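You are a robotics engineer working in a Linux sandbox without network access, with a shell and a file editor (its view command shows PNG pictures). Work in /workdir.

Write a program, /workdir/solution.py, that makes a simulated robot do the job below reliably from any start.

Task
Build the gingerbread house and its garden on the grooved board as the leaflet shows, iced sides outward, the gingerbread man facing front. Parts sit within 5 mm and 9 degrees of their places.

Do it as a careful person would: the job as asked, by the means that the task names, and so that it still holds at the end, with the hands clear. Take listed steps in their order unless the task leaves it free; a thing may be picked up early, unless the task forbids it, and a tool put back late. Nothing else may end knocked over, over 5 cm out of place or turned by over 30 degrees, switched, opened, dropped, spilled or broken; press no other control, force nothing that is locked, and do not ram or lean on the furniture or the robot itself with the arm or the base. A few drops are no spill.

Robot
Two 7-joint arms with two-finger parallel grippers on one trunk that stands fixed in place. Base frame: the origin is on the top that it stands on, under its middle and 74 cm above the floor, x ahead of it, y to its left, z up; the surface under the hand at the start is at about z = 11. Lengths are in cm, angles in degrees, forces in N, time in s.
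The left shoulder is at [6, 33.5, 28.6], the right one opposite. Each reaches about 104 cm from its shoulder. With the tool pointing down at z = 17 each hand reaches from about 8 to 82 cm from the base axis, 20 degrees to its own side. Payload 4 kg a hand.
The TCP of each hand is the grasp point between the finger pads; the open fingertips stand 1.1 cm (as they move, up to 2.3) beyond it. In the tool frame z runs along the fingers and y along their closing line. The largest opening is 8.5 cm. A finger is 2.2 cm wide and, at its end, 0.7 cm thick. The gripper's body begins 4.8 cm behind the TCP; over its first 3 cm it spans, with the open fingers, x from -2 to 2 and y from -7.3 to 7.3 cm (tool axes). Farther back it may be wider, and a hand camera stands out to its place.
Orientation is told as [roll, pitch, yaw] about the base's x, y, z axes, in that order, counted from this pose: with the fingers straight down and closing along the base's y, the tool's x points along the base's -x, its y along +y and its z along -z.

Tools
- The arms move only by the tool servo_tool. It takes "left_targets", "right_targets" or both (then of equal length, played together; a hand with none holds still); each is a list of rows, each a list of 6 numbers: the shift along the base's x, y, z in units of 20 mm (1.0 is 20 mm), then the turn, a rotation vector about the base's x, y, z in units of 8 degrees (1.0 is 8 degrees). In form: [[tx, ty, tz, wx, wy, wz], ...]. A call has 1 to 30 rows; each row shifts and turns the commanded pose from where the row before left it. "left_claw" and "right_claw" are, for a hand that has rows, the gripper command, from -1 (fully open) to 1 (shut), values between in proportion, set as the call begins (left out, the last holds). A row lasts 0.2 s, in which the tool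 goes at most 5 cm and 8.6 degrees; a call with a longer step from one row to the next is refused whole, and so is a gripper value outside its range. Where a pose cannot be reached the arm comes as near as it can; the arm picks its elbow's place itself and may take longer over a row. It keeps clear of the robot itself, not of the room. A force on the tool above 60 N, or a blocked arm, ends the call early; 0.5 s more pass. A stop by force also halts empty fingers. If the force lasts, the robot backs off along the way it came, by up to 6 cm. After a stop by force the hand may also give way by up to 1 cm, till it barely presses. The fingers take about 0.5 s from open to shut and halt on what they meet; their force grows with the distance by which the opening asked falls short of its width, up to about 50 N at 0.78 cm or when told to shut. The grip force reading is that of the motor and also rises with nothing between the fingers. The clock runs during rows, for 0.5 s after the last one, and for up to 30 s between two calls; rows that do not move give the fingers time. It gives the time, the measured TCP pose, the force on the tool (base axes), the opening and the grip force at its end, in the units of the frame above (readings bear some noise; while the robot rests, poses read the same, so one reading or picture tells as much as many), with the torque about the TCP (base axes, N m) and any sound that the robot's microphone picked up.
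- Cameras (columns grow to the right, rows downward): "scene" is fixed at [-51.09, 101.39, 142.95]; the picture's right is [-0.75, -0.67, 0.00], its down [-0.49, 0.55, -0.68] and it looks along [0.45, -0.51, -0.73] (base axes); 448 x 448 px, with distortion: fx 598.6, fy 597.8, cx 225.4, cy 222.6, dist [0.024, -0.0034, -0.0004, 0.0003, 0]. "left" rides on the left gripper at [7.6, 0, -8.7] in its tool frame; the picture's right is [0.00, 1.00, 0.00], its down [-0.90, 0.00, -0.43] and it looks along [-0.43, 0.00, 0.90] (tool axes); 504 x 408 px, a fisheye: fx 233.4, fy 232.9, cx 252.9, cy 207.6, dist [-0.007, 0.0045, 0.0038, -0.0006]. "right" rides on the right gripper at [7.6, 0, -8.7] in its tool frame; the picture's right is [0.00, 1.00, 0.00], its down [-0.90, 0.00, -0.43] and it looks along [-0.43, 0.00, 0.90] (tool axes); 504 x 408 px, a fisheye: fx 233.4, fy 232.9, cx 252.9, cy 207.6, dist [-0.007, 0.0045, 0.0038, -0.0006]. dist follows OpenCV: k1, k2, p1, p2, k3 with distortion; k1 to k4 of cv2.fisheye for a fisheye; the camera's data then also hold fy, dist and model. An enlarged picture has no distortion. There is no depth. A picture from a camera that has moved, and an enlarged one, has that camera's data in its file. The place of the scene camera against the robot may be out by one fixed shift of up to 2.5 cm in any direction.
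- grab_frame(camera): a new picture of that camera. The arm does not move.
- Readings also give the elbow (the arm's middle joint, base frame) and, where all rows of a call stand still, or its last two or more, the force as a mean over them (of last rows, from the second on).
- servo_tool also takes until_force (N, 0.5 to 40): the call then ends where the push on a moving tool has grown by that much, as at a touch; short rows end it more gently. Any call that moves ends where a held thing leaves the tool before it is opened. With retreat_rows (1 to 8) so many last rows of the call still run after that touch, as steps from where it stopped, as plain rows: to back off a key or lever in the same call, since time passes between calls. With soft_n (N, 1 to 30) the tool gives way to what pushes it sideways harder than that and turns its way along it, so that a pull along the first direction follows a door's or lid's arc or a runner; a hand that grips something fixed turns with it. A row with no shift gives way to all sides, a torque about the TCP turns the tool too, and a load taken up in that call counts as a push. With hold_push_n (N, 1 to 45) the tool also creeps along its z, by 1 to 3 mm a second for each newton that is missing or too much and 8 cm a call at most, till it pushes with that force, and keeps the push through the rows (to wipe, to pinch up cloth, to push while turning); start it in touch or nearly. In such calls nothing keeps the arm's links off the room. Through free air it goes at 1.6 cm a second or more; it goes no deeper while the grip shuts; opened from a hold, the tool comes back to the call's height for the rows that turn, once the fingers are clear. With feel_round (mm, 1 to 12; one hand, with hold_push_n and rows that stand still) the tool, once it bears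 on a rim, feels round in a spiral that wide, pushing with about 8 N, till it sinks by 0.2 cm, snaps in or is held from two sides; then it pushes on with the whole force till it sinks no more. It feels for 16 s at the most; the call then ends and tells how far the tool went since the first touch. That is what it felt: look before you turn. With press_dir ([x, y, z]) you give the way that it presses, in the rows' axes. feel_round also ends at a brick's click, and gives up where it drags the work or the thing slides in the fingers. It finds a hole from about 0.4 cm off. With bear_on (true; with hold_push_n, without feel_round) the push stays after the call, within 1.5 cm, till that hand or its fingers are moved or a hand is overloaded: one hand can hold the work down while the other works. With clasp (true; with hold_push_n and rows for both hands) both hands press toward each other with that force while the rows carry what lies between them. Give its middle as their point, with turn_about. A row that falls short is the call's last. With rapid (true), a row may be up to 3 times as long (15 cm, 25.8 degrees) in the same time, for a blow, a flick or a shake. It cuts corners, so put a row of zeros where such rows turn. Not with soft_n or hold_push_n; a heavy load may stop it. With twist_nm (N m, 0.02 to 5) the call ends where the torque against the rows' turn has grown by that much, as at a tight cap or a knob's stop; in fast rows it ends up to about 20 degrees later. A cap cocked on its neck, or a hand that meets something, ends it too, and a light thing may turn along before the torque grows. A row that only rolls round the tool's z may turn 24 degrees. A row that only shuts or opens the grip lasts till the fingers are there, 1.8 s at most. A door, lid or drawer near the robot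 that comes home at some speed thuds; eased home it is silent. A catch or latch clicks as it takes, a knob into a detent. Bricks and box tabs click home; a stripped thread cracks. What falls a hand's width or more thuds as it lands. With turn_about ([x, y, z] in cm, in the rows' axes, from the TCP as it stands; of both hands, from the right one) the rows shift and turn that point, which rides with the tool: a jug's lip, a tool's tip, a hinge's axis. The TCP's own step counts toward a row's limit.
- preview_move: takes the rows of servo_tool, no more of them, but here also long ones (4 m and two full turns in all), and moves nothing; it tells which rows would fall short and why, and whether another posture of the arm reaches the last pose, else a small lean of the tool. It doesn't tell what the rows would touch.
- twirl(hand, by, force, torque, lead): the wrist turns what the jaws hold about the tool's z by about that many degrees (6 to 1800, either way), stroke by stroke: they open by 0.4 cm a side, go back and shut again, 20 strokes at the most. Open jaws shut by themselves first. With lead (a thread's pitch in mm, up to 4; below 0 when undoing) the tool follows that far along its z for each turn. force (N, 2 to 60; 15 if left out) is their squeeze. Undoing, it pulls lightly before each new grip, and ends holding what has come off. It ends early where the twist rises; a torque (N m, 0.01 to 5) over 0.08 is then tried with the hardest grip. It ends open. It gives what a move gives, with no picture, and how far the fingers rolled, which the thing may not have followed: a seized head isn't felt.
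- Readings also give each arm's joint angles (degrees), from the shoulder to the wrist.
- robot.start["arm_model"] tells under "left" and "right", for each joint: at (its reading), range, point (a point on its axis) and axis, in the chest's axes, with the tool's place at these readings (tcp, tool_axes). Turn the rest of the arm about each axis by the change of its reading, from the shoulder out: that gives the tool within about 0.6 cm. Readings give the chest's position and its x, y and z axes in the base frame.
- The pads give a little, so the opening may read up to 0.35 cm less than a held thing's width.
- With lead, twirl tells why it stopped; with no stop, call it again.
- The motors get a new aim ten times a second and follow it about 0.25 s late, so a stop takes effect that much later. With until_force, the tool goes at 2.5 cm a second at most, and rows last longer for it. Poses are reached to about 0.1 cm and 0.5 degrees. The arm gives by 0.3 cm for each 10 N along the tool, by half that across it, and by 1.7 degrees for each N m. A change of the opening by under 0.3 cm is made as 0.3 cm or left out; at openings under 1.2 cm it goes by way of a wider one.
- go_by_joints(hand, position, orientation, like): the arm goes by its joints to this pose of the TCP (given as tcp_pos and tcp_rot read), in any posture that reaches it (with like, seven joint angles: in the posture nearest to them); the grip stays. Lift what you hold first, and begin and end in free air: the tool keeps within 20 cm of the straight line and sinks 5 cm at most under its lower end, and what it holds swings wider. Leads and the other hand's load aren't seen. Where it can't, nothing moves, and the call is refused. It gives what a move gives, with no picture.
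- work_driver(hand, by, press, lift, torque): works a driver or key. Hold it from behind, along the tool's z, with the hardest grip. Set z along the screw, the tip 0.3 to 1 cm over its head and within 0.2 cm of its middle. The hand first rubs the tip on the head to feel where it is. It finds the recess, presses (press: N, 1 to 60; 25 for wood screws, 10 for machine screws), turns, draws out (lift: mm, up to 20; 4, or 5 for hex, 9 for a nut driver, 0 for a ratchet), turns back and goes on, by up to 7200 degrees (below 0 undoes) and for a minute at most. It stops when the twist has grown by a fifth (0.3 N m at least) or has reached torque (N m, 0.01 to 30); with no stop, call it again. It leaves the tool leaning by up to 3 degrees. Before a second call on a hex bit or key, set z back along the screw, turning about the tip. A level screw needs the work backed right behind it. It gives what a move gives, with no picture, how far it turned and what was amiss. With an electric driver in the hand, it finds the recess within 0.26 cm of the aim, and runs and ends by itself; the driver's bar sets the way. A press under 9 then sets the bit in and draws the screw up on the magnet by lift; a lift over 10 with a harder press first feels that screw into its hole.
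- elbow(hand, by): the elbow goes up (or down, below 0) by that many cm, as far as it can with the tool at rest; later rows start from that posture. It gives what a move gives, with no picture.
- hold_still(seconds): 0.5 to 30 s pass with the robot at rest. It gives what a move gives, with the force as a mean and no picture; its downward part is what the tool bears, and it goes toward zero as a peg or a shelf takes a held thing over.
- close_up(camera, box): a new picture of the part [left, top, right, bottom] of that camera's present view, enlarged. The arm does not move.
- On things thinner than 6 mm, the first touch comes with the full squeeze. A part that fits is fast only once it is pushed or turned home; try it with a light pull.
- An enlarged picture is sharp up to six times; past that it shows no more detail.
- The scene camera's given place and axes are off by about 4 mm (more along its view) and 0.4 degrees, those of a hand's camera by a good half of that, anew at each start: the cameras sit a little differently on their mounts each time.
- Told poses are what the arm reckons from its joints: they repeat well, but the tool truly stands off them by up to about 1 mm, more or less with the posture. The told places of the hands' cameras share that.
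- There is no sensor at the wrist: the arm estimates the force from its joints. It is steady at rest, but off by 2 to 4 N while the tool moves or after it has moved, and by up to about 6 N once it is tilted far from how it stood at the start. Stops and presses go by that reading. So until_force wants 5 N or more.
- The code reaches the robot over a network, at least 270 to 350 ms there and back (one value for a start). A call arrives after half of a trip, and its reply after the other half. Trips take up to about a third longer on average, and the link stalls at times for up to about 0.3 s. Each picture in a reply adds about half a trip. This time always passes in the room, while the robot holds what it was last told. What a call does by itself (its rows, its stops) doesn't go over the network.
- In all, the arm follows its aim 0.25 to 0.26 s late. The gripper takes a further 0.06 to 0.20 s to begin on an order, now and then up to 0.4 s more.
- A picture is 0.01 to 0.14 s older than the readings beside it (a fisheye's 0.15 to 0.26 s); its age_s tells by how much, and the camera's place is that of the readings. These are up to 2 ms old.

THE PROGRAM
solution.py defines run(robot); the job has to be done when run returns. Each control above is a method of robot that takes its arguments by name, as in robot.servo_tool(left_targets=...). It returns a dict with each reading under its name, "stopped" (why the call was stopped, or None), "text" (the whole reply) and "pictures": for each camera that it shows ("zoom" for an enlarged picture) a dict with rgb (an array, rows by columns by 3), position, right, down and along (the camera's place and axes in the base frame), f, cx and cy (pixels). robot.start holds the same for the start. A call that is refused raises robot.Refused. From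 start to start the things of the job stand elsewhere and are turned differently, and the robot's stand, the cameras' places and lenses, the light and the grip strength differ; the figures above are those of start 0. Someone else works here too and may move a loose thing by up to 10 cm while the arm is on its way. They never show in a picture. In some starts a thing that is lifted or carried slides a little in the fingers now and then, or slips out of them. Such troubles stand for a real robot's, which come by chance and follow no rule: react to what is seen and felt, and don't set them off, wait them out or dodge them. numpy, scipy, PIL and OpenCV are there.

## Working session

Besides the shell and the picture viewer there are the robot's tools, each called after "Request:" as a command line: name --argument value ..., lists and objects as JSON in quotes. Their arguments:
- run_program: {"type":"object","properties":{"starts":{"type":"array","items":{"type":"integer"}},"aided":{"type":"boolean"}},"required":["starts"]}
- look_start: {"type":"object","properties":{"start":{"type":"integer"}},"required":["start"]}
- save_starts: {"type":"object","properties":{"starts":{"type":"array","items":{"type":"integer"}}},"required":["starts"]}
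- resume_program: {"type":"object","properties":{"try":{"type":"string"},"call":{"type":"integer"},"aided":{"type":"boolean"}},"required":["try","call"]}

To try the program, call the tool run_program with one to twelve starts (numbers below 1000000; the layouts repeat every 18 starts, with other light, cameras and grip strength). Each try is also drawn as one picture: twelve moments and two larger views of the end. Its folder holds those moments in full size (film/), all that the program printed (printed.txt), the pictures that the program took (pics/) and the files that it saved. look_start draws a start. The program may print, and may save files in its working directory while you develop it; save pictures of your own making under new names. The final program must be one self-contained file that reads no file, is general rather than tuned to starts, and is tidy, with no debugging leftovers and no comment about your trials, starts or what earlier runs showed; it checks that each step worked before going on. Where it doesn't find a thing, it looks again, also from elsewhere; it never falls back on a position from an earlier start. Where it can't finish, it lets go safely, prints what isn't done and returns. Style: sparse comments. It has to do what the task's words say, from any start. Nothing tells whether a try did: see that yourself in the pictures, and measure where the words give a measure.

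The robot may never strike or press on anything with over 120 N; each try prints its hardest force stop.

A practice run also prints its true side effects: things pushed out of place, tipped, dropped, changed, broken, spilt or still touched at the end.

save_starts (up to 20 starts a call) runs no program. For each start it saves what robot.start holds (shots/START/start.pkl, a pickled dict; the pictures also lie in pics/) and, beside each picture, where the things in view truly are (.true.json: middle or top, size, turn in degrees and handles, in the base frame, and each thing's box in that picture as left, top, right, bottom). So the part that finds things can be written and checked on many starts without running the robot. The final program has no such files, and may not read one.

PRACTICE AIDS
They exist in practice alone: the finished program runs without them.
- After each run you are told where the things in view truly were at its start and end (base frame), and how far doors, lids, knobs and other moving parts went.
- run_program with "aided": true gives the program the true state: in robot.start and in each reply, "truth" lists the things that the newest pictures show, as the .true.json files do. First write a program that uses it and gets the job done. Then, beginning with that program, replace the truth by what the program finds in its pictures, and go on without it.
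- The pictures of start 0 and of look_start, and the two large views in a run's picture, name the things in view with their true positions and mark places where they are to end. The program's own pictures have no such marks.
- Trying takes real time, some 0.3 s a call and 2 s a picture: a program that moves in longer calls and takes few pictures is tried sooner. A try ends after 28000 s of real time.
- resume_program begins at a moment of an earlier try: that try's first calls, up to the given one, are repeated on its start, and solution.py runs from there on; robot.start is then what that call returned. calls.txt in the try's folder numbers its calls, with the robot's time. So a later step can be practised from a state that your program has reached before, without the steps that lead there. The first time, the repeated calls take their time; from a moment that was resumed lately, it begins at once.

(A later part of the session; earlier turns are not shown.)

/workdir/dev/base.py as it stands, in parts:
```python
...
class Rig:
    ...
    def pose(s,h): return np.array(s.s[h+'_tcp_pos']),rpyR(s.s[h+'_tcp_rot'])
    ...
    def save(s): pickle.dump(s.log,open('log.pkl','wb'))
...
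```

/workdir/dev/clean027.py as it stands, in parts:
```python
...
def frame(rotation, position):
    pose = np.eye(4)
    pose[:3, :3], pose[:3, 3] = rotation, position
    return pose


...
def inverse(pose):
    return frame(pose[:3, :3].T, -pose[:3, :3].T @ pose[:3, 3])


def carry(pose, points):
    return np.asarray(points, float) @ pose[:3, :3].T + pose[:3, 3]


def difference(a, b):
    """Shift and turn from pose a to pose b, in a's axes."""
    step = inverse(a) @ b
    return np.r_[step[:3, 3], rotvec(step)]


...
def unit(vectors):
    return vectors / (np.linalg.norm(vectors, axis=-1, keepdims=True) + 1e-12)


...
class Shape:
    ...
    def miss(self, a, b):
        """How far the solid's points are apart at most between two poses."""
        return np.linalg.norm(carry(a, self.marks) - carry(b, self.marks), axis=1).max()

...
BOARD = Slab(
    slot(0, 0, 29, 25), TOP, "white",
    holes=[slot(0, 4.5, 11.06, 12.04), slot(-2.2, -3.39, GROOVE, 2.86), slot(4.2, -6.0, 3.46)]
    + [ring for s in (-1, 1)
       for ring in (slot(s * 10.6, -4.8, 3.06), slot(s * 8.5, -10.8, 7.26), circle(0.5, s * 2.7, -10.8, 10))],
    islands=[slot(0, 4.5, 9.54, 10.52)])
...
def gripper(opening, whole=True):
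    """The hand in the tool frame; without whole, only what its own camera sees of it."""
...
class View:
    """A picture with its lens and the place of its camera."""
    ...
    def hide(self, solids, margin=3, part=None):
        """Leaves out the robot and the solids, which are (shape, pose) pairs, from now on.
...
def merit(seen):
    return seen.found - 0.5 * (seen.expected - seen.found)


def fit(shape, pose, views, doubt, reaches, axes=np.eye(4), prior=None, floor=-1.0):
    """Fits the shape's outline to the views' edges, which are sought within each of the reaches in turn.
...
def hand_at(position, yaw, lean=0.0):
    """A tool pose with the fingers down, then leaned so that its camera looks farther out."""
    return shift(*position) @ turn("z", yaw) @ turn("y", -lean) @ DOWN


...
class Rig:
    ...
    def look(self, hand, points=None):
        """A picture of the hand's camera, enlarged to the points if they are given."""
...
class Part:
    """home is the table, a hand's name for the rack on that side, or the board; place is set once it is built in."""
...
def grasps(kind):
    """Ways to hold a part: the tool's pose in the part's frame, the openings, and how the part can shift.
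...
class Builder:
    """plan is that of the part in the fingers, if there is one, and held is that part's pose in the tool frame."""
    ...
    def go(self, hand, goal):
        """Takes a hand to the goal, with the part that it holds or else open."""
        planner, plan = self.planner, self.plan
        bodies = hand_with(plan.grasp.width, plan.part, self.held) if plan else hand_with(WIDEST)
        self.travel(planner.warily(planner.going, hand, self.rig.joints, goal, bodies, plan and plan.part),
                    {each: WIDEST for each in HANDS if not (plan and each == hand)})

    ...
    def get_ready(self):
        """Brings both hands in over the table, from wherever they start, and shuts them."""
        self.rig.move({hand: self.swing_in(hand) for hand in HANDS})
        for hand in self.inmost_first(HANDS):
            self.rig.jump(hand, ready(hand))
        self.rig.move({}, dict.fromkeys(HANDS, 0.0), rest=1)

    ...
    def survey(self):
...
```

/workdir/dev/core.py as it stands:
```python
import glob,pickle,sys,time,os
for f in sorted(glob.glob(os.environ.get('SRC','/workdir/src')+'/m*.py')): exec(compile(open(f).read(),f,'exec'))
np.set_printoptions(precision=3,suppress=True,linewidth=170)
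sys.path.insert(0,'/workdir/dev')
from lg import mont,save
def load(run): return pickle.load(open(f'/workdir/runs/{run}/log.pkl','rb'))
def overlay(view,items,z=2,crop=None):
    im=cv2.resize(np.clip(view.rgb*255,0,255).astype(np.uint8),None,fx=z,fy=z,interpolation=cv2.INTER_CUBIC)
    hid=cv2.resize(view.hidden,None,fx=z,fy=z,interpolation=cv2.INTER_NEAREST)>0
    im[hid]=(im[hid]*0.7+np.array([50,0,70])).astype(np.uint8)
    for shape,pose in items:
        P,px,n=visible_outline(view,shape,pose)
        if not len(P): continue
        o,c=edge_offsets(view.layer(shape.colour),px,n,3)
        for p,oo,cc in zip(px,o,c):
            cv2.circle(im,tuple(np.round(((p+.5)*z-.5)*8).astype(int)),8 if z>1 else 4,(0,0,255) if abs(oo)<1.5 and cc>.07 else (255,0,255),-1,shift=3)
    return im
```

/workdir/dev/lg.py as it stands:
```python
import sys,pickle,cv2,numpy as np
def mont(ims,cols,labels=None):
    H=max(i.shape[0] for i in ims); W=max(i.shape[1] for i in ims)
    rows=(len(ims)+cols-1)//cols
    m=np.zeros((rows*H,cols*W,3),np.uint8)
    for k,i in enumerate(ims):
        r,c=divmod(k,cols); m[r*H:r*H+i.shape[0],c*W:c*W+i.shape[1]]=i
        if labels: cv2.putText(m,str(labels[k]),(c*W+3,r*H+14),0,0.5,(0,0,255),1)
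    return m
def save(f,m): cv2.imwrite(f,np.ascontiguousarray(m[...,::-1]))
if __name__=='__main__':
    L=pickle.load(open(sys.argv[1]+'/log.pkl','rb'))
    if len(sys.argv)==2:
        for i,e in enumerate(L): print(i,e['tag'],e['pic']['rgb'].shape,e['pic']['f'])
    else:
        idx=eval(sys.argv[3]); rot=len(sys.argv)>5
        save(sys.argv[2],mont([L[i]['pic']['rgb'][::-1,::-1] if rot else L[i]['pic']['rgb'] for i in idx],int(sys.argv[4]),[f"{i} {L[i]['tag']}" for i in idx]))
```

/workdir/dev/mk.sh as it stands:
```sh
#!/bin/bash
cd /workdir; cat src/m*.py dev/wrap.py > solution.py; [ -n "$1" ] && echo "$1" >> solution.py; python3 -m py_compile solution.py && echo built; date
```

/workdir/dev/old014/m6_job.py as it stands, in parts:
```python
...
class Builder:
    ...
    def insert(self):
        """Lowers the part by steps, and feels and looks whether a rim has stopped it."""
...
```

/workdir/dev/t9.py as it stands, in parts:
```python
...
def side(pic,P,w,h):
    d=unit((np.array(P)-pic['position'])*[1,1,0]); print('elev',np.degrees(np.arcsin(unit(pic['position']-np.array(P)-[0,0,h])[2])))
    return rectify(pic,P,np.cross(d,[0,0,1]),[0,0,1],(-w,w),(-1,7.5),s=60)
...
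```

View /workdir/dev/a.png

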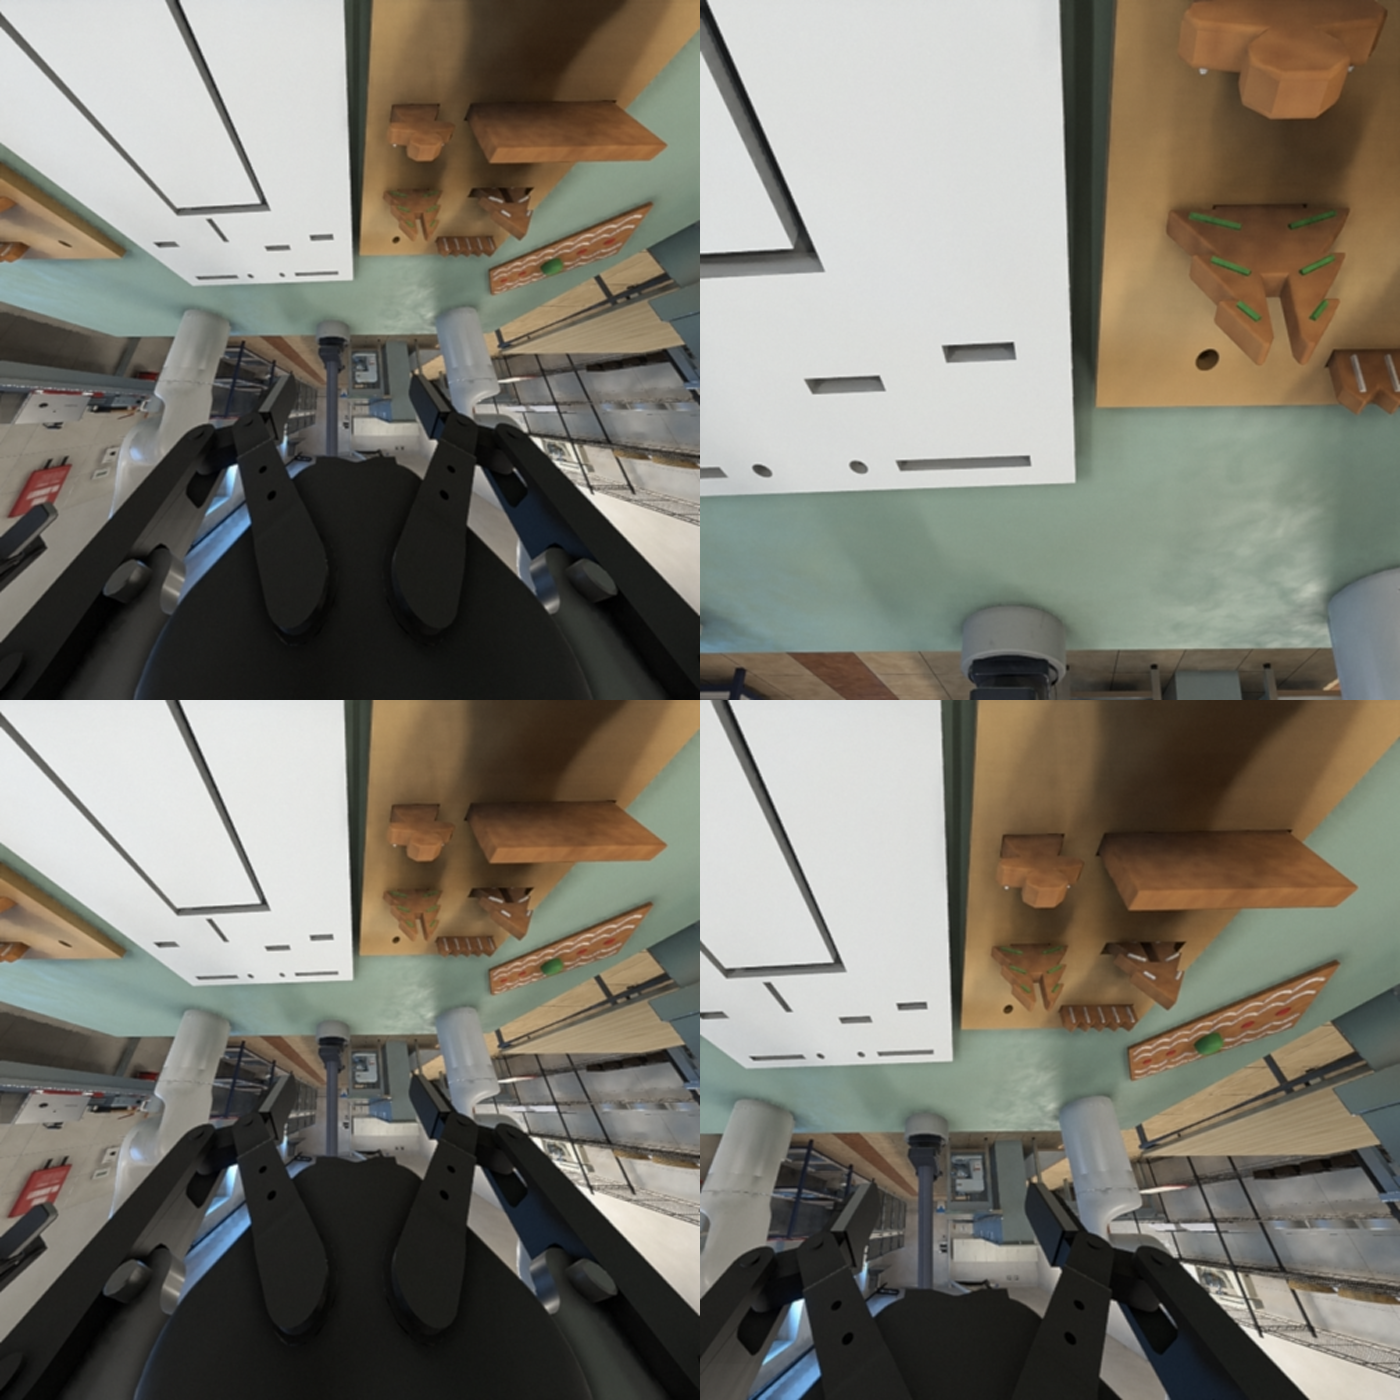

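```bash
cd /workdir; cp dev/clean027.py solution.py; cat >> solution.py <<'EOF'


def run(robot):
    b = Builder(robot)
    b.get_ready()
    b.survey()
    L = b.scene.leaflet
    up = unit(np.array([0.0, 17.6, 26.8]))
    def pts(u0, u1, s0, s1):
        return carry(L, [np.array([u, 0, 0]) + s * up for u in (u0, u1) for s in (s0, s1)])
    c = pts(10, 21, 1, 14).mean(0)
    b.go("right", hand_at((c[0] - 8.0, c[1], 17.0), 180, -45))
    b.rig.look("right")
    b.rig.look("right", pts(10, 21, 1, 14))
    b.rig.look("right", pts(12, 19, 4, 11))
    b.rig.look("right", pts(0, 11, 1, 14))
    b.rig.look("right", pts(10, 21, 14, 28))
EOF
```

```text
(no output)
```

Request:
run_program --starts '[3]' --aided true

```text
start 3: the program ran to its end; ended at 46 s after 20 calls; force stops 0; side effects: none; picture: runs/030_start3/film.png
truly, at the start (base frame, cm): grooved board middle [33.6, 9.1, 0.9], turned -88.0 degrees; doorway gable middle [43.5, 38.5, 6.7], turned -90.0 degrees; plain gable middle [43.5, -16.5, 6.7], turned -90.0 degrees; biscuit door middle [38.5, 31.7, 3.1], turned -90.0 degrees; gingerbread man middle [38.5, -10.3, 3.9], turned -90.0 degrees; window wall middle [38.5, 41.7, 4.1], turned -90.0 degrees; lower tree half middle [33.5, 33.9, 4.3], turned -90.0 degrees; upper tree half middle [33.5, 43.1, 4.4], turned -90.0 degrees; biscuit fence middle [28.5, 42.5, 2.5], turned -90.0 degrees; candy post middle [45.9, 28.2, 3.2], turned -32.0 degrees; window wall middle [38.5, -19.7, 4.1], turned -90.0 degrees; lower tree half middle [33.5, -11.9, 4.3], turned -90.0 degrees; upper tree half middle [33.5, -21.1, 4.4], turned -90.0 degrees; biscuit fence middle [28.5, -20.5, 2.5], turned -90.0 degrees; candy post middle [55.7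, -16.7, 3.2], turned -8.0 degrees; roof panel middle [33.7, 59.6, 1.3], turned 75.0 degrees
truly, at the end (base frame, cm): grooved board middle [33.6, 9.1, 0.9], turned -88.0 degrees; doorway gable middle [43.5, 38.5, 6.7], turned -90.0 degrees; plain gable middle [43.5, -16.5, 6.7], turned -90.0 degrees; biscuit door middle [38.5, 31.7, 3.1], turned -90.0 degrees; gingerbread man middle [38.5, -10.3, 3.9], turned -90.0 degrees; window wall middle [38.5, 41.7, 4.1], turned -90.0 degrees; lower tree half middle [33.5, 33.9, 4.3], turned -90.0 degrees; upper tree half middle [33.5, 43.1, 4.4], turned -90.0 degrees; biscuit fence middle [28.5, 42.5, 2.5], turned -90.0 degrees; candy post middle [45.9, 28.2, 3.2], turned -32.0 degrees; window wall middle [38.5, -19.7, 4.1], turned -90.0 degrees; lower tree half middle [33.5, -11.9, 4.3], turned -90.0 degrees; upper tree half middle [33.5, -21.1, 4.4], turned -90.0 degrees; biscuit fence middle [28.5, -20.5, 2.5], turned -90.0 degrees; candy post middle [55.7, -16.7, 3.2], turned -8.0 degrees; roof panel middle [33.7, 59.6, 1.3], turned 75.0 degrees
```

```bash
cd /workdir; cp dev/clean027.py solution.py; python3 - <<'EOF'
import cv2,numpy as np,glob
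ims=[cv2.imread(f) for f in sorted(glob.glob('runs/030_start3/pics/*_zoom.png'))[-4:]]
ims=[cv2.resize(i,(700,700),interpolation=cv2.INTER_CUBIC) for i in ims]
cv2.imwrite('dev/a.png',np.vstack([np.hstack(ims[:2]),np.hstack(ims[2:])]))
EOF
```

```text
(no output)
```

View /workdir/dev/a.png

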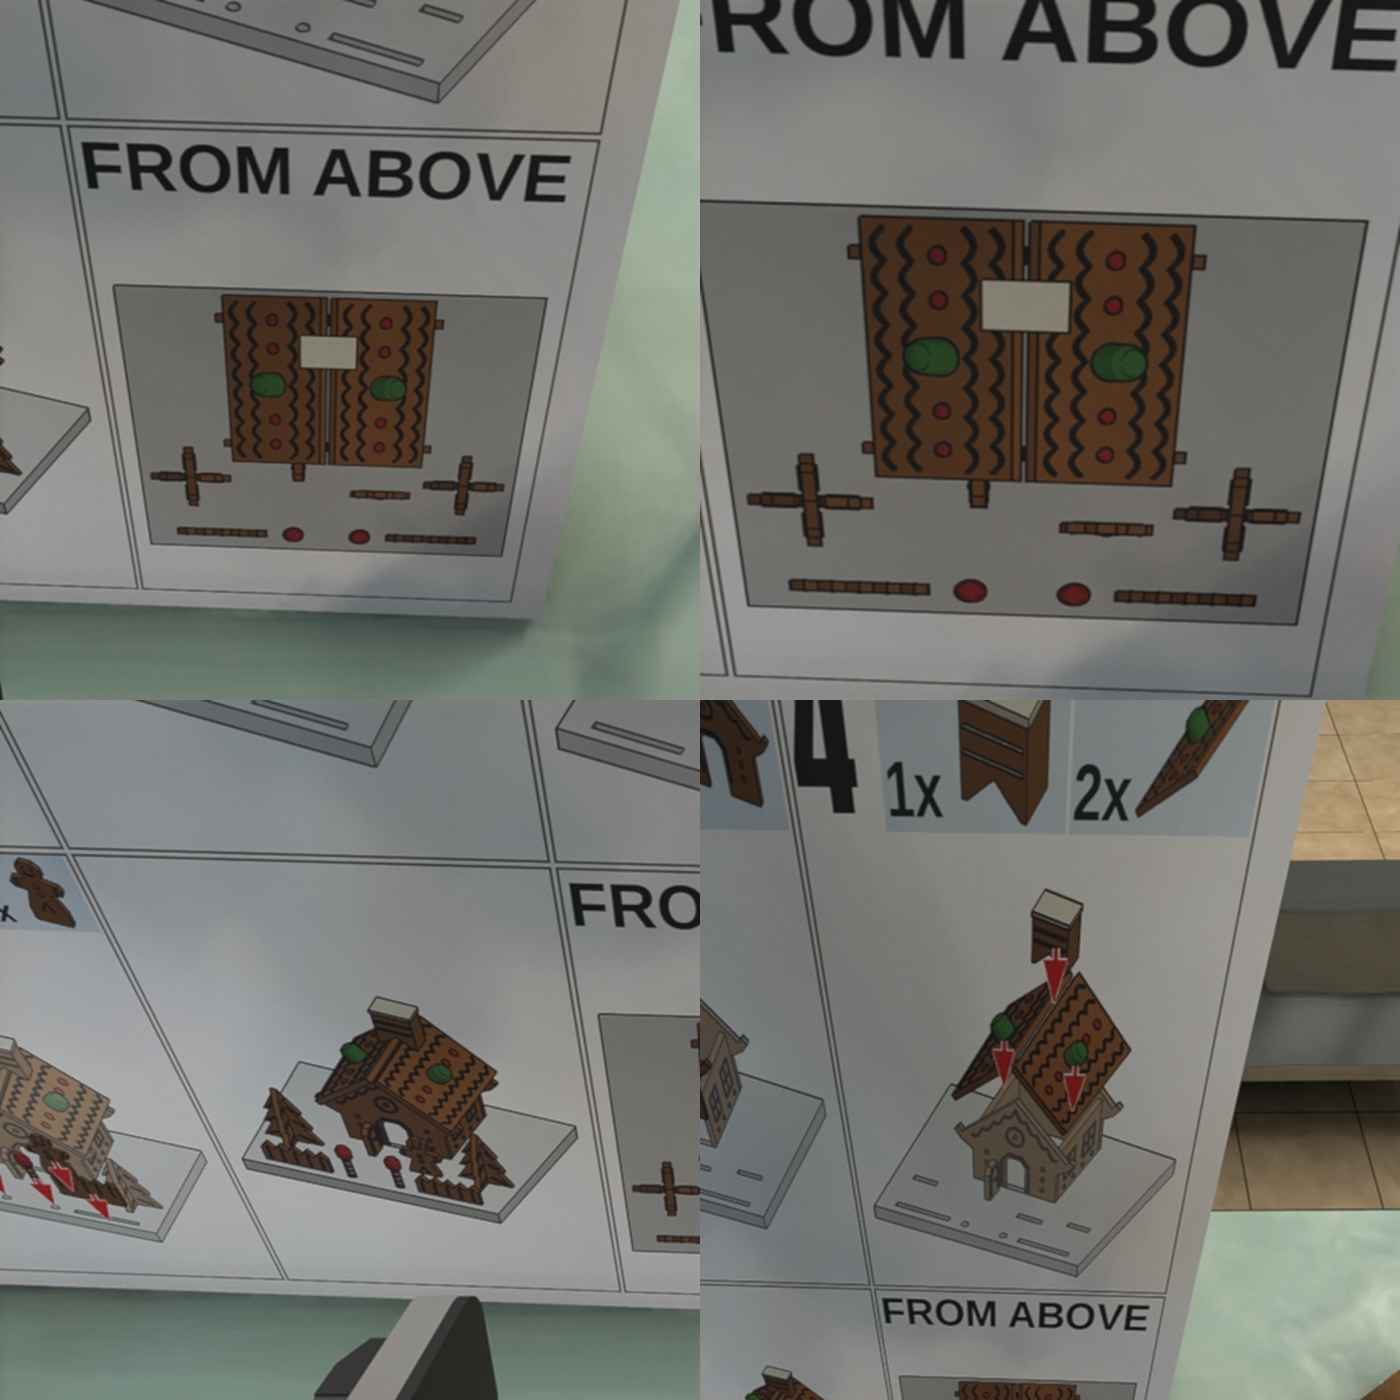

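```bash
cd /workdir; python3 - <<'EOF'
import cv2,numpy as np
src=np.float32([(114,285),(547,298),(502,557),(150,544)]); dst=np.float32([(-14.5,12.5),(14.5,12.5),(14.5,-12.5),(-14.5,-12.5)])
H=cv2.getPerspectiveTransform(src,dst)
for n,p in dict(chimney=[(300,335),(357,337),(356,370),(301,368)],roof=[(222,295),(437,301),(422,467),(233,461)],posts=[(293,534),(359,537)],trees=[(191,477),(463,485)],man=[(380,495)]).items():
    q=cv2.perspectiveTransform(np.float32([p]),H)[0]; print(n,q.round(2).tolist(),'middle',q.mean(0).round(2))
EOF
cmp solution.py dev/clean027.py && echo restored
```

```text
chimney [[-1.9800000190734863, 8.899999618530273], [1.9700000286102295, 8.880000114440918], [1.9800000190734863, 6.050000190734863], [-1.9199999570846558, 6.070000171661377]] middle [0.01 7.47]
roof [[-7.230000019073486, 11.970000267028809], [7.239999771118164, 12.0], [7.28000020980835, -2.940000057220459], [-7.179999828338623, -2.990000009536743]] middle [0.03 4.51]
posts [[-2.640000104904175, -10.710000038146973], [2.7300000190734863, -10.779999732971191]] middle [  0.05 -10.74]
trees [[-10.539999961853027, -4.809999942779541], [10.5600004196167, -4.650000095367432]] middle [ 0.01 -4.73]
man [[4.21999979019165, -6.019999980926514]] middle [ 4.22 -6.02]
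restored
```

```bash
cd /workdir; for r in runs/027* runs/028*; do echo "$r calls $(wc -l < $r/calls.txt) elbow: $(grep elbow $r/calls.txt | awk '{printf "%s(%ss) ",$1,$2}') joints: $(grep go_by $r/calls.txt | awk '{printf "%s ",$1}')"; done; sed -n 14,60p runs/028_start3026/calls.txt | awk '{printf "%s:%s ",$1,substr($4,1,5)}'
```

```text
runs/027_start100 calls 462 elbow:  joints: 2 3 460 462 
runs/027_start101 calls 459 elbow:  joints: 2 3 457 459 
runs/027_start90 calls 465 elbow:  joints: 2 3 463 465 
runs/027_start91 calls 454 elbow:  joints: 2 3 451 454 
runs/027_start92 calls 454 elbow:  joints: 2 3 452 454 
runs/027_start93 calls 459 elbow:  joints: 2 3 457 459 
runs/027_start94 calls 486 elbow: 275(472.7s)  joints: 2 3 483 486 
runs/027_start95 calls 453 elbow:  joints: 2 3 451 453 
runs/027_start96 calls 500 elbow:  joints: 2 3 210 213 498 500 
runs/027_start97 calls 569 elbow:  joints: 2 3 210 212 325 327 446 448 522 524 567 569 
runs/027_start98 calls 455 elbow:  joints: 2 3 453 455 
runs/027_start99 calls 457 elbow:  joints: 2 3 455 457 
runs/028_start1008 calls 471 elbow:  joints: 2 3 469 471 
runs/028_start102 calls 477 elbow:  joints: 2 3 475 477 
runs/028_start103 calls 490 elbow: 156(258.9s)  joints: 2 3 488 490 
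runs/028_start104 calls 531 elbow:  joints: 2 3 309 312 383 385 419 421 529 531 
runs/028_start105 calls 489 elbow: 75(136.0s)  joints: 2 3 486 489 
runs/028_start106 calls 454 elbow:  joints: 2 3 452 454 
runs/028_start107 calls 504 elbow: 103(172.6s)  joints: 2 3 502 504 
runs/028_start2017 calls 461 elbow:  joints: 2 3 458 461 
runs/028_start3026 calls 560 elbow: 187(317.4s) 195(329.8s) 203(342.3s) 211(354.9s) 237(401.5s) 245(414.4s) 253(426.8s) 261(439.4s)  joints: 2 3 558 560 
runs/028_start4035 calls 461 elbow:  joints: 2 3 459 461 
runs/028_start5044 calls 455 elbow:  joints: 2 3 453 455 
runs/028_start6053 calls 454 elbow:  joints: 2 3 452 454 
14:close 15:servo 16:grab_ 17:servo 18:close 19:servo 20:servo 21:servo 22:servo 23:grab_ 24:close 25:close 26:servo 27:grab_ 28:close 29:servo 30:servo 31:servo 32:servo 33:servo 34:servo 35:grab_ 36:close 37:servo 38:servo 39:servo 40:servo 41:close 42:close 43:servo 44:grab_ 45:servo 46:close 47:servo 48:servo 49:servo 50:servo 51:grab_ 52:close 53:servo 54:grab_ 55:close 56:servo 57:grab_ 58:close 59:servo 60:servo 
```

```bash
cd /workdir; sed -n 170,275p runs/028_start3026/calls.txt | awk '{printf "%s:%s ",$1,substr($4,1,5)}'; echo; bash dev/mk.sh; cat dev/f.sh; cat dev/replay.py
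```

```text
170:grab_ 171:close 172:servo 173:grab_ 174:servo 175:grab_ 176:servo 177:servo 178:servo 179:servo 180:grab_ 181:close 182:close 183:servo 184:grab_ 185:close 186:servo 187:elbow 188:servo 189:grab_ 190:close 191:servo 192:grab_ 193:close 194:servo 195:elbow 196:servo 197:grab_ 198:close 199:servo 200:grab_ 201:close 202:servo 203:elbow 204:servo 205:grab_ 206:close 207:servo 208:grab_ 209:close 210:servo 211:elbow 212:servo 213:grab_ 214:close 215:servo 216:grab_ 217:close 218:servo 219:servo 220:servo 221:servo 222:servo 223:servo 224:grab_ 225:servo 226:grab_ 227:servo 228:servo 229:servo 230:servo 231:grab_ 232:close 233:servo 234:grab_ 235:close 236:servo 237:elbow 238:servo 239:grab_ 240:close 241:servo 242:grab_ 243:close 244:servo 245:elbow 246:servo 247:grab_ 248:close 249:servo 250:grab_ 251:close 252:servo 253:elbow 254:servo 255:grab_ 256:close 257:servo 258:grab_ 259:close 260:servo 261:elbow 262:servo 263:grab_ 264:close 265:servo 266:grab_ 267:close 268:servo 269:servo 270:servo 271:servo 272:servo 273:servo 274:grab_ 275:servo 
built
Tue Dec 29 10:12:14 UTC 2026
f () 
{ 
    sed -E 's/ sd\([^)]*\)//; s/-0\.00/0.00/g; s/([ (-])0\.([0-9])/\1.\2/g; s/ j\(.*//' | cut -d' ' -f1,3- | cut -c1-130
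}
import core
from core import *
import json,os
exec(compile(open(os.environ.get('SRC','/workdir/dev')+'/wrap.py').read(),'wrap','exec'),core.__dict__)
def rundir(run): return glob.glob(f'/workdir/runs/{run}' if '_' in run and run[0].isdigit() and 'start' in run else f'/workdir/runs/{run}*')[0]
class Stop(Exception): pass
class Replay:
    replay=True
    class Refused(Exception): pass
    def __init__(s,run,until=10**9):
        s.dir=rundir(run); d=pickle.load(open(s.dir+'/log.pkl','rb')); s.log,s.snaps,s.start=d['log'],d['snaps'],d['start']; s.i=0; s.until=until
        files=sorted(f for f in os.listdir(s.dir+'/pics') if f.endswith('png') and not f.startswith('000')); files.sort(key=lambda f:int(f.split('_')[0]))
        s.files={}; k=0
        for i,(n,_,r) in enumerate(s.log):
            if n in('grab_frame','close_up') and 'refused' not in r: s.files[i]=files[k]; k+=1
        for c,p in s.start['pictures'].items(): p['rgb']=cv2.imread(f'{s.dir}/pics/000_{c}.png')[...,::-1]
    def reply(s,i):
        r=dict(s.log[i][2])
        if i in s.files: r['pictures']={c:dict(p,rgb=cv2.imread(f'{s.dir}/pics/{s.files[i]}')[...,::-1]) for c,p in r['pictures'].items()}
        return r
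    def __getattr__(s,name):
        def call(**k):
            if s.i>=min(len(s.log),s.until): raise core._Done()
            if s.log[s.i][0]!=name: print('diverged at',s.i,name,s.log[s.i][0]); raise core._Done()
            s.i+=1; r=s.reply(s.i-1)
            if 'refused' in r: raise s.Refused(r['refused'])
            return r
        return call
def play(run,hook=None,until=10**9):
    core._log.clear(); core._notes.clear(); core._tried.clear(); core.HOOK=hook; core.INJECT=[49.18, 51.7, 53.72, 53.67] if run.startswith('014') else []; core.run(Replay(run,until)); return list(core._notes)
if __name__=='__main__':
    # replay.py run tags calls_from calls_to
    run,tags=sys.argv[1],sys.argv[2].split(','); lo,hi=int(sys.argv[3]),int(sys.argv[4]); ims=[]; names=[]
    def hook(tag,*a):
        if tag in tags and len(core._log)>=lo and (not os.environ.get('K') or getattr(a[0],'part',a[0]).kind in os.environ['K'].split(',')) and len(ims)<16:
            if tag=='register': items=[(a[1],BOARD,a[2].pose)]
            else: items=[(v,getattr(a[0],'part',a[0]).shape,a[2].pose) for v in a[1]]
            for v,sh,pose in items:
                im=overlay(v,[(sh,pose)],2); px=v.project(carry(pose,sh.corners))*2; c=(px.min(0)+px.max(0))/2; h=min(np.ptp(px,axis=0).max()/2+25,400)
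                im=cv2.getRectSubPix(im,(int(2*h),int(2*h)),tuple(map(float,c))); ims.append(cv2.resize(im,(400,400),interpolation=cv2.INTER_AREA)); names.append(f'{len(core._log)} {tag}')
    n=play(run,hook,hi)
    if len(sys.argv)>5: print('\n'.join(x for x in n if int(x.split()[0])>=lo))
    if ims: save('dev/a.png',mont(ims,4,names))
```

Request:
run_program --starts '[3026,94]' --aided true

```text
start 3026: the program ran to its end; ended at 779 s after 458 calls; force stops 0; side effects: none; picture: runs/031_start3026/film.png
truly, at the start (base frame, cm): grooved board middle [30.0, 8.5, 0.9], turned -88.0 degrees; doorway gable middle [38.5, 38.5, 6.7], turned -90.0 degrees; plain gable middle [38.5, -16.5, 6.7], turned -90.0 degrees; biscuit door middle [33.5, 31.7, 3.1], turned -90.0 degrees; gingerbread man middle [33.5, -10.3, 3.9], turned -90.0 degrees; window wall middle [33.5, 41.7, 4.1], turned -90.0 degrees; lower tree half middle [28.5, 33.9, 4.3], turned -90.0 degrees; upper tree half middle [28.5, 43.1, 4.4], turned -90.0 degrees; biscuit fence middle [23.5, 42.5, 2.5], turned -90.0 degrees; candy post middle [15.9, 28.8, 3.2], turned -32.0 degrees; window wall middle [33.5, -19.7, 4.1], turned -90.0 degrees; lower tree half middle [28.5, -11.9, 4.3], turned -90.0 degrees; upper tree half middle [28.5, -21.1, 4.4], turned -90.0 degrees; biscuit fence middle [23.5, -20.5, 2.5], turned -90.0 degrees; candy post middle [51.8, -10.8, 3.2], turned -47.0 degrees; roof panel middle [17.9, 59.1, 1.3], turned 146.0 degrees
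truly, at the end (base frame, cm): grooved board middle [30.0, 8.5, 0.9], turned -88.0 degrees; doorway gable middle [28.8, 8.5, 6.9], turned -88.0 degrees; plain gable middle [40.2, 8.8, 6.9], turned 92.0 degrees; biscuit door middle [26.6, 10.6, 3.3], turned -178.0 degrees; gingerbread man middle [24.1, 4.1, 4.1], turned -88.0 degrees; window wall middle [34.3, 13.8, 4.3], turned -178.0 degrees; lower tree half middle [24.9, 19.0, 4.5], turned -88.0 degrees; upper tree half middle [24.9, 19.0, 5.8], turned -179.0 degrees; biscuit fence middle [18.9, 16.8, 2.7], turned 92.0 degrees; candy post middle [19.1, 10.9, 3.8], turned -121.0 degrees; window wall middle [34.7, 3.5, 4.3], turned 2.0 degrees; lower tree half middle [25.5, -2.2, 4.5], turned -88.0 degrees; upper tree half middle [25.5, -2.2, 5.8], turned -178.0 degrees; biscuit fence middle [19.4, -0.3, 2.7], turned -88.0 degrees; candy post middle [19.3, 5.5, 3.8], turned -74.0 degrees; roof panel middle [34.4, 12.9, 11.2], turned 92.0 degrees
The house and its garden are built.
placed 17

start 94: the program ran to its end; ended at 791 s after 454 calls; force stops 0; side effects: none; picture: runs/031_start94/film.png
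truly, at the start (base frame, cm): grooved board middle [33.6, 13.5, 0.9], turned -90.0 degrees; doorway gable middle [43.5, 38.5, 6.7], turned -90.0 degrees; plain gable middle [43.5, -16.5, 6.7], turned -90.0 degrees; biscuit door middle [38.5, 31.7, 3.1], turned -90.0 degrees; gingerbread man middle [38.5, -10.3, 3.9], turned -90.0 degrees; window wall middle [38.5, 41.7, 4.1], turned -90.0 degrees; lower tree half middle [33.5, 33.9, 4.3], turned -90.0 degrees; upper tree half middle [33.5, 43.1, 4.4], turned -90.0 degrees; biscuit fence middle [28.5, 42.5, 2.5], turned -90.0 degrees; candy post middle [15.6, 46.3, 3.2], turned -4.0 degrees; window wall middle [38.5, -19.7, 4.1], turned -90.0 degrees; lower tree half middle [33.5, -11.9, 4.3], turned -90.0 degrees; upper tree half middle [33.5, -21.1, 4.4], turned -90.0 degrees; biscuit fence middle [28.5, -20.5, 2.5], turned -90.0 degrees; candy post middle [31.3, -6.1, 3.2], turned -27.0 degrees; roof panel middle [36.0, 61.4, 1.3], turned -15.0 degrees
truly, at the end (base frame, cm): grooved board middle [33.6, 13.5, 0.9], turned -90.0 degrees; doorway gable middle [32.5, 13.5, 6.9], turned -90.0 degrees; plain gable middle [43.8, 13.5, 6.9], turned 90.0 degrees; biscuit door middle [30.2, 15.7, 3.3], turned 180.0 degrees; gingerbread man middle [27.6, 9.2, 4.1], turned -90.0 degrees; window wall middle [38.1, 18.6, 4.3], turned -180.0 degrees; lower tree half middle [28.7, 24.0, 4.5], turned -90.0 degrees; upper tree half middle [28.7, 24.1, 5.8], turned -180.0 degrees; biscuit fence middle [22.8, 21.9, 2.7], turned 90.0 degrees; candy post middle [22.8, 16.1, 3.8], turned 176.0 degrees; window wall middle [38.2, 8.4, 4.3], turned 0.0 degrees; lower tree half middle [28.9, 2.9, 4.5], turned -90.0 degrees;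 upper tree half middle [28.9, 2.9, 5.8], turned 180.0 degrees; biscuit fence middle [22.9, 4.9, 2.7], turned -90.0 degrees; candy post middle [22.8, 10.7, 3.8], turned -26.0 degrees; roof panel middle [38.2, 17.8, 11.2], turned -90.0 degrees
The house and its garden are built.
placed 17
```

```bash
cd /workdir; cp dev/clean027.py solution.py; grep -h "trouble\|miss\| off " runs/031*/notes.txt
```

```text
175 297s trouble it has been moved
```

```bash
cd /workdir; grep -l "moved" runs/031*/notes.txt; source dev/f.sh; grep -B4 -A6 "has been moved" runs/031*/notes.txt | f; cat > dev/cp.py <<'EOF'
import sys,os,json,cv2,numpy as np
sys.path.insert(0,'/workdir/dev')
def pics(run):
    d=f'/workdir/runs/{run}'
    files=sorted((f for f in os.listdir(d+'/pics') if f.endswith('png') and not f.startswith('000')),key=lambda f:int(f.split('_')[0]))
    calls=[int(l.split()[0]) for l in open(d+'/calls.txt') if l.split()[-1] in('grab_frame','close_up')]
    assert len(calls)==len(files),(len(calls),len(files))
    return {c:f'{d}/pics/{f}' for c,f in zip(calls,files)}
def pic(f):
    p=json.load(open(f[:-3]+'json')); p['rgb']=cv2.imread(f)[...,::-1]; return p
if __name__=='__main__':
    P=pics(sys.argv[1]); t=[]
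    for c in map(int,sys.argv[2:]):
        im=cv2.imread(P[c]); im=cv2.resize(im,(400,400*im.shape[0]//im.shape[1]),interpolation=cv2.INTER_AREA); im=np.pad(im,((0,400-im.shape[0]),(0,0),(0,0)))
        cv2.putText(im,str(c),(4,18),0,.6,(0,0,255),2); t.append(im)
    while len(t)%4: t.append(np.zeros_like(t[0]))
    cv2.imwrite('/workdir/dev/a.png',np.vstack([np.hstack(t[i:i+4]) for i in range(0,len(t),4)]))
EOF
python3 dev/cp.py 028_start3026 180 182 184 185 189 190 192 193 231 232 234 235; cat runs/028_start3026/pics/*_left.json | head -c 600
```

```text
runs/031_start3026/notes.txt
runs/031_start3026/notes.txt-171 released roof 175/178 (.08 -.10 -.02)(-.1 -.6 -.0) T roof pane(.03 -.08 .15) y0 t40
runs/031_start3026/notes.txt-171 plan == roof right g(-.0 -.4 3.4) z(.00 .21 -.98) at (34 -37) to (3.5 4.5)
runs/031_start3026/notes.txt-173 again (.03 .09 .00)(.0 .0 .1)
runs/031_start3026/notes.txt-175 near (-4.14 6.36 .00)(.0 .0 -.8)
runs/031_start3026/notes.txt:175 trouble it has been moved
runs/031_start3026/notes.txt-175 plan == roof right g(-.0 -.7 3.4) z(.00 .34 -.94) at (27 -38) to (3.5 4.5)
runs/031_start3026/notes.txt-177 again (.02 -.09 .00)(.0 .0 -.0)
runs/031_start3026/notes.txt-179 near (-.01 .09 .00)(.0 .0 -.0)
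runs/031_start3026/notes.txt-181 grip 2.09 4.0N F(.1 2.0 .9) 
runs/031_start3026/notes.txt-184 register right 84/84 (-.04 -.01 .03)(.0 -.0 -.0)
runs/031_start3026/notes.txt-185 register left 358/358 (.03 -.15 -.08)(-.0 .1 .0)
{"position": [35.65, 15.28, 43.08], "right": [0.0008, 1.0, -0.0011], "down": [0.9028, -0.0002, 0.4301], "along": [0.4301, -0.0014, -0.9028], "f": 233.4, "cx": 252.9, "cy": 207.6, "fy": 232.9, "dist": [-0.007, 0.0045, 0.0038, -0.0006], "model": "fisheye", "age_s": 0.18}{"position": [49.5, 18.96, 46.72], "right": [0.0003, -1.0, -0.0001], "down": [-0.9029, -0.0004, 0.4299], "along": [-0.4299, -0.0, -0.9029], "f": 233.4, "cx": 252.9, "cy": 207.6, "fy": 232.9, "dist": [-0.007, 0.0045, 0.0038, -0.0006], "model": "fisheye", "age_s": 0.164}{"position": [31.27, 32.51, 40.76], "right": [-1.0, 0.0019, -0
```

View /workdir/dev/a.png

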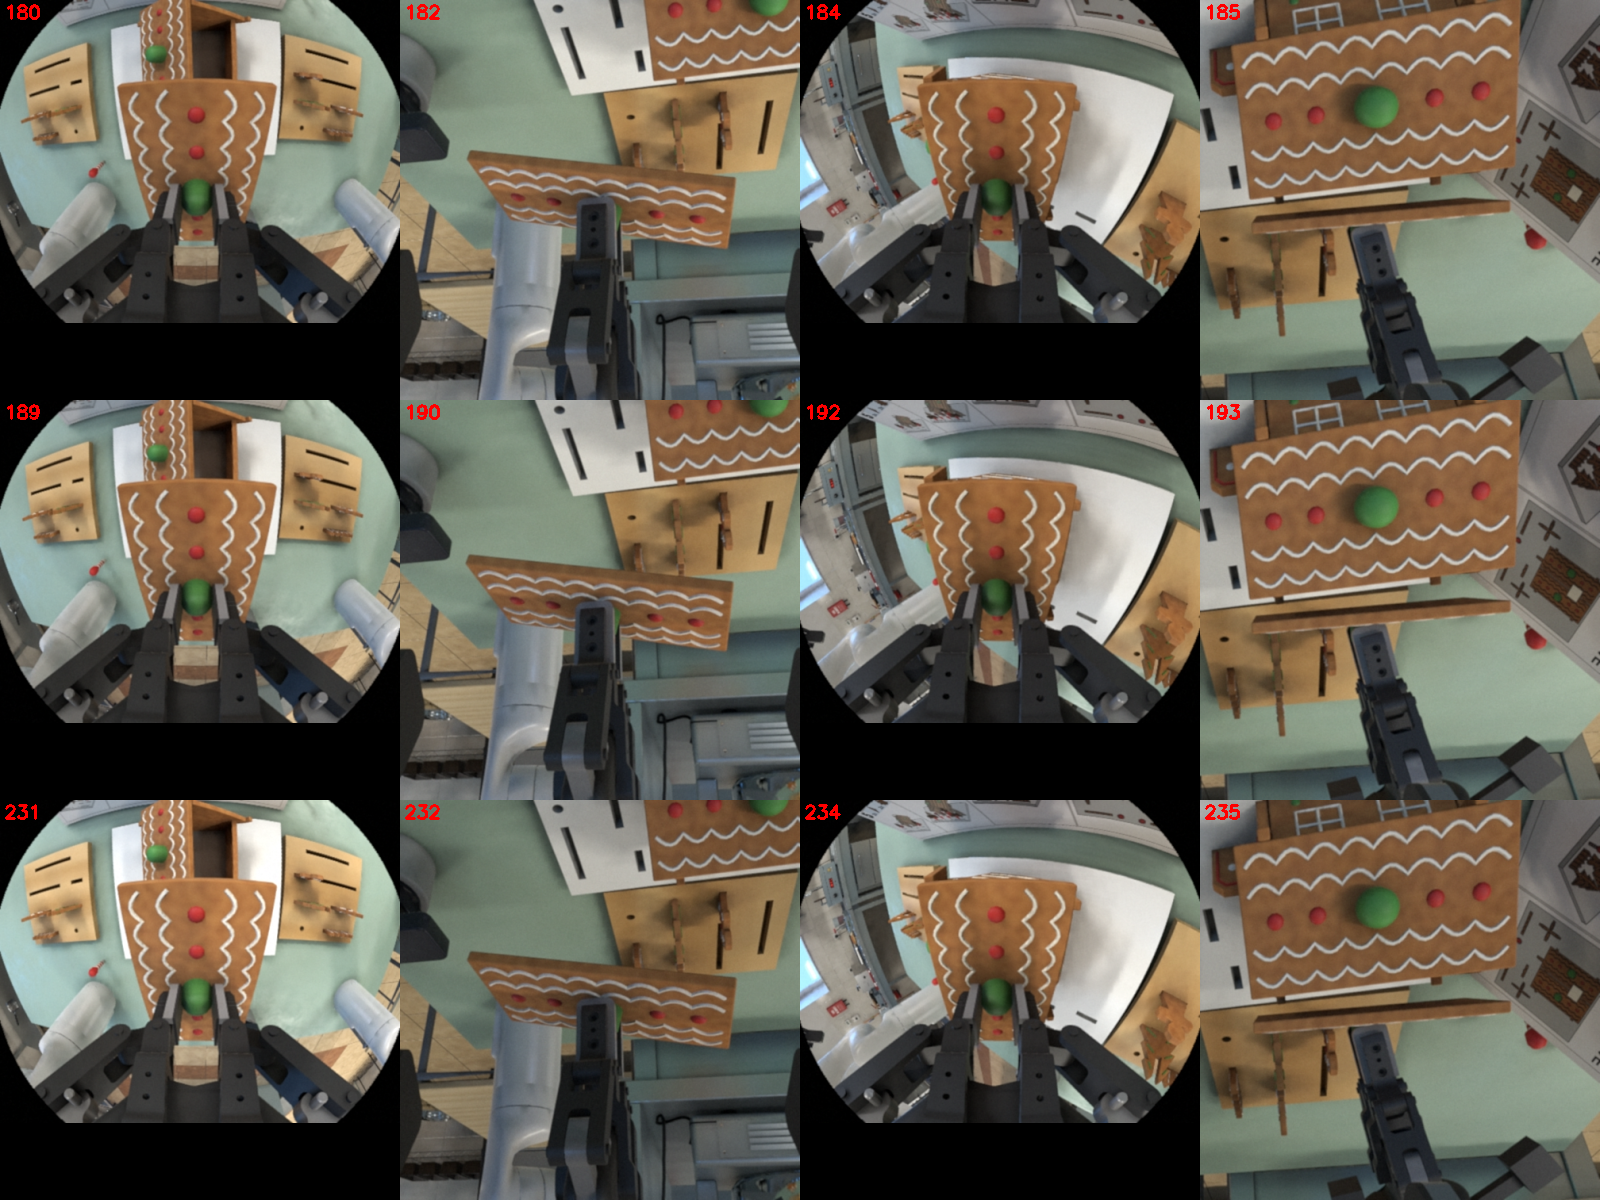

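```bash
cd /workdir; cat > dev/z1.py <<'EOF'
from core import *
from cp import pics,pic
P=pics('028_start3026'); d=load('031_start3026'); sn=d['snaps'][6]; board=sn['board']; print(sn['kind'],sum(p[3] is not None for p in sn['parts']))
parts=[Part(k,p,h) for k,p,h,_ in sn['parts']]
part=[q for q,p in zip(parts,sn['parts']) if q.kind=='roof' and p[3] is None][0]
others=[(q.shape,q.pose) for q in parts if q is not part]
def watch(a,b,held):
    own=View(pic(P[a]),sn['mounts']['right']); side=View(pic(P[b]),sn['mounts']['left'])
    own.own=[(gripper(2.1,False),own.tool),(gripper(8.5),side.tool)]; side.own=[(gripper(2.1),own.tool),(gripper(8.5,False),side.tool)]
    part.pose=own.tool@held
    own.hide(others+[(part.shape,part.pose)]); s=fit(BOARD,board,[own],[.15,.15,.15,.25,.25,.25],[.5,.3,.15]); e=board@inverse(s.pose) if s.found>25 and s.share>.5 else np.eye(4)
    own.pose=e@own.pose; side.pose=E@side.pose
    for v in(own,side): v.hide(others,part=part)
    return [own,side],e@own.tool
v=View(pic(P[181]),sn['mounts']['left']); v.hide(others); s=fit(BOARD,board,[v],[.15,.15,.15,.25,.25,.25],[.5,.3,.15]); E=board@inverse(s.pose); print(s.found,s.expected)
ims=[];names=[]
for a,b,c,e in((180,182,184,185),(189,190,192,193),(231,232,234,235),(255,256,258,259)):
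    best=None
    for g in grasps('roof'):
        if abs(g.pose[1,0])<.9: continue
        views,tool=watch(a,b,inverse(g.pose)); s=fit(part.shape,tool@inverse(g.pose),views,g.play*[1,1,1,1,3,1],[.25,.17,.12],g.pose)
        if best is None or merit(s)>merit(best[0]): best=(s,g,inverse(tool)@s.pose)
    s,g,held=best; print('show',s.found,s.expected,g.pose[:3,2],difference(inverse(g.pose),held))
    views,tool=watch(c,e,held)
    seen=fit(part.shape,tool@held,views,np.minimum(g.play,[.12,.08,.12,.5,.5,.5]),[.4,.25,.15,.1],frame(g.pose[:3,:3],part.shape.middle))
    loose=fit(part.shape,tool@held,views,g.play,[.6,.35,.2,.12],g.pose)
    print(' hover',seen.found,seen.expected,loose.found,loose.expected,part.shape.miss(loose.pose,seen.pose),difference(tool@held,seen.pose))
    for v in views: ims.append(cv2.resize(overlay(v,[(part.shape,seen.pose)],2),(700,700))); names.append(str(c))
save('dev/a.png',mont(ims[:4],2,names[:4]))
EOF
python3 dev/z1.py; for r in 031_start3026 031_start94; do grep -h "hover\|inspect\|plan" runs/$r/notes.txt | grep -A2 "== roof" | sed -E 's/ T .* g/ g/' | cut -c1-170; done
```

```text
roof 6
358 358
show 128 284 [ 0.     0.208 -0.978] [ 0.004 -0.067  0.064 -0.006  0.006  0.005]
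 hover 176 229 178 228 0.05552450077803173 [-0.21  -0.126  0.055 -0.001  0.003 -0.007]
show 126 283 [ 0.     0.208 -0.978] [-0.009 -0.034  0.065 -0.005  0.007  0.005]
 hover 176 223 178 222 0.047737058677694684 [-0.2   -0.142  0.054 -0.002  0.002 -0.007]
show 170 284 [ 0.     0.208 -0.978] [-0.156 -0.104  0.018  0.     0.009  0.   ]
 hover 184 234 180 235 0.023949739823934068 [-0.074 -0.121  0.121 -0.007 -0.001 -0.003]
show 170 283 [ 0.     0.208 -0.978] [ 0.171 -0.063  0.11  -0.01   0.005  0.008]
 hover 133 218 157 226 0.4792080970294723 [-0.03  -0.096  0.004  0.001  0.002 -0.001]
152 253s plan == roof left g(-0.0 -0.4 3.4) z(0.00 0.21 -0.98) at (18 59) to (-3.5 4.5) j(40 18 -19 134 27 28 96)
163 276s inspect 226/292 (0.18 -0.09 0.02)(-0.1 0.9 0.1) sd(0.02 0.02 0.01) g2.09/3.5
166 282s hover 215/232 (0.02 -0.02 0.07)(-0.2 -1.1 -0.2) sd(0.02 0.03 0.01) g2.09/4.3 L216
171 288s plan == roof right g(-0.0 -0.4 3.4) z(0.00 0.21 -0.98) at (34 -37) to (3.5 4.5) j(6 -7 -7 119 -39 70 -80)
175 297s plan == roof right g(-0.0 -0.7 3.4) z(0.00 0.34 -0.94) at (27 -38) to (3.5 4.5) j(-8 29 5 121 -8 42 -7)
186 313s inspect 178/292 (-0.18 -0.19 -0.08)(-0.0 -2.7 0.3) sd(0.02 0.03 0.02) g2.09/3.9
189 319s hover 78/242 (0.01 0.09 -0.06)(-0.2 0.1 0.0) sd(0.05 0.03 0.04) g2.09/4.1 L101
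152 259s plan == roof left g(-0.0 -0.0 3.3) z(0.00 0.00 -1.00) at (36 61) to (-3.5 4.5) j(15 21 -26 129 16 33 127)
163 283s inspect 223/283 (0.18 -0.14 0.02)(0.1 0.8 -0.3) sd(0.02 0.03 0.01) g2.11/3.8
166 288s hover 203/258 (0.00 0.10 0.05)(-0.1 -1.2 -0.0) sd(0.02 0.03 0.01) g2.11/4.2 L200
171 295s plan == roof right g(-0.0 -0.4 3.4) z(0.00 0.21 -0.98) at (34 -39) to (3.5 4.5) j(16 -6 -9 118 -39 59 -95)
182 315s inspect 192/276 (-0.14 0.06 -0.01)(-0.4 -0.3 -0.3) sd(0.02 0.03 0.02) g2.08/3.2
185 321s hover 210/225 (-0.02 -0.00 0.08)(-0.0 0.7 0.1) sd(0.02 0.03 0.01) g2.08/3.2 L212
```

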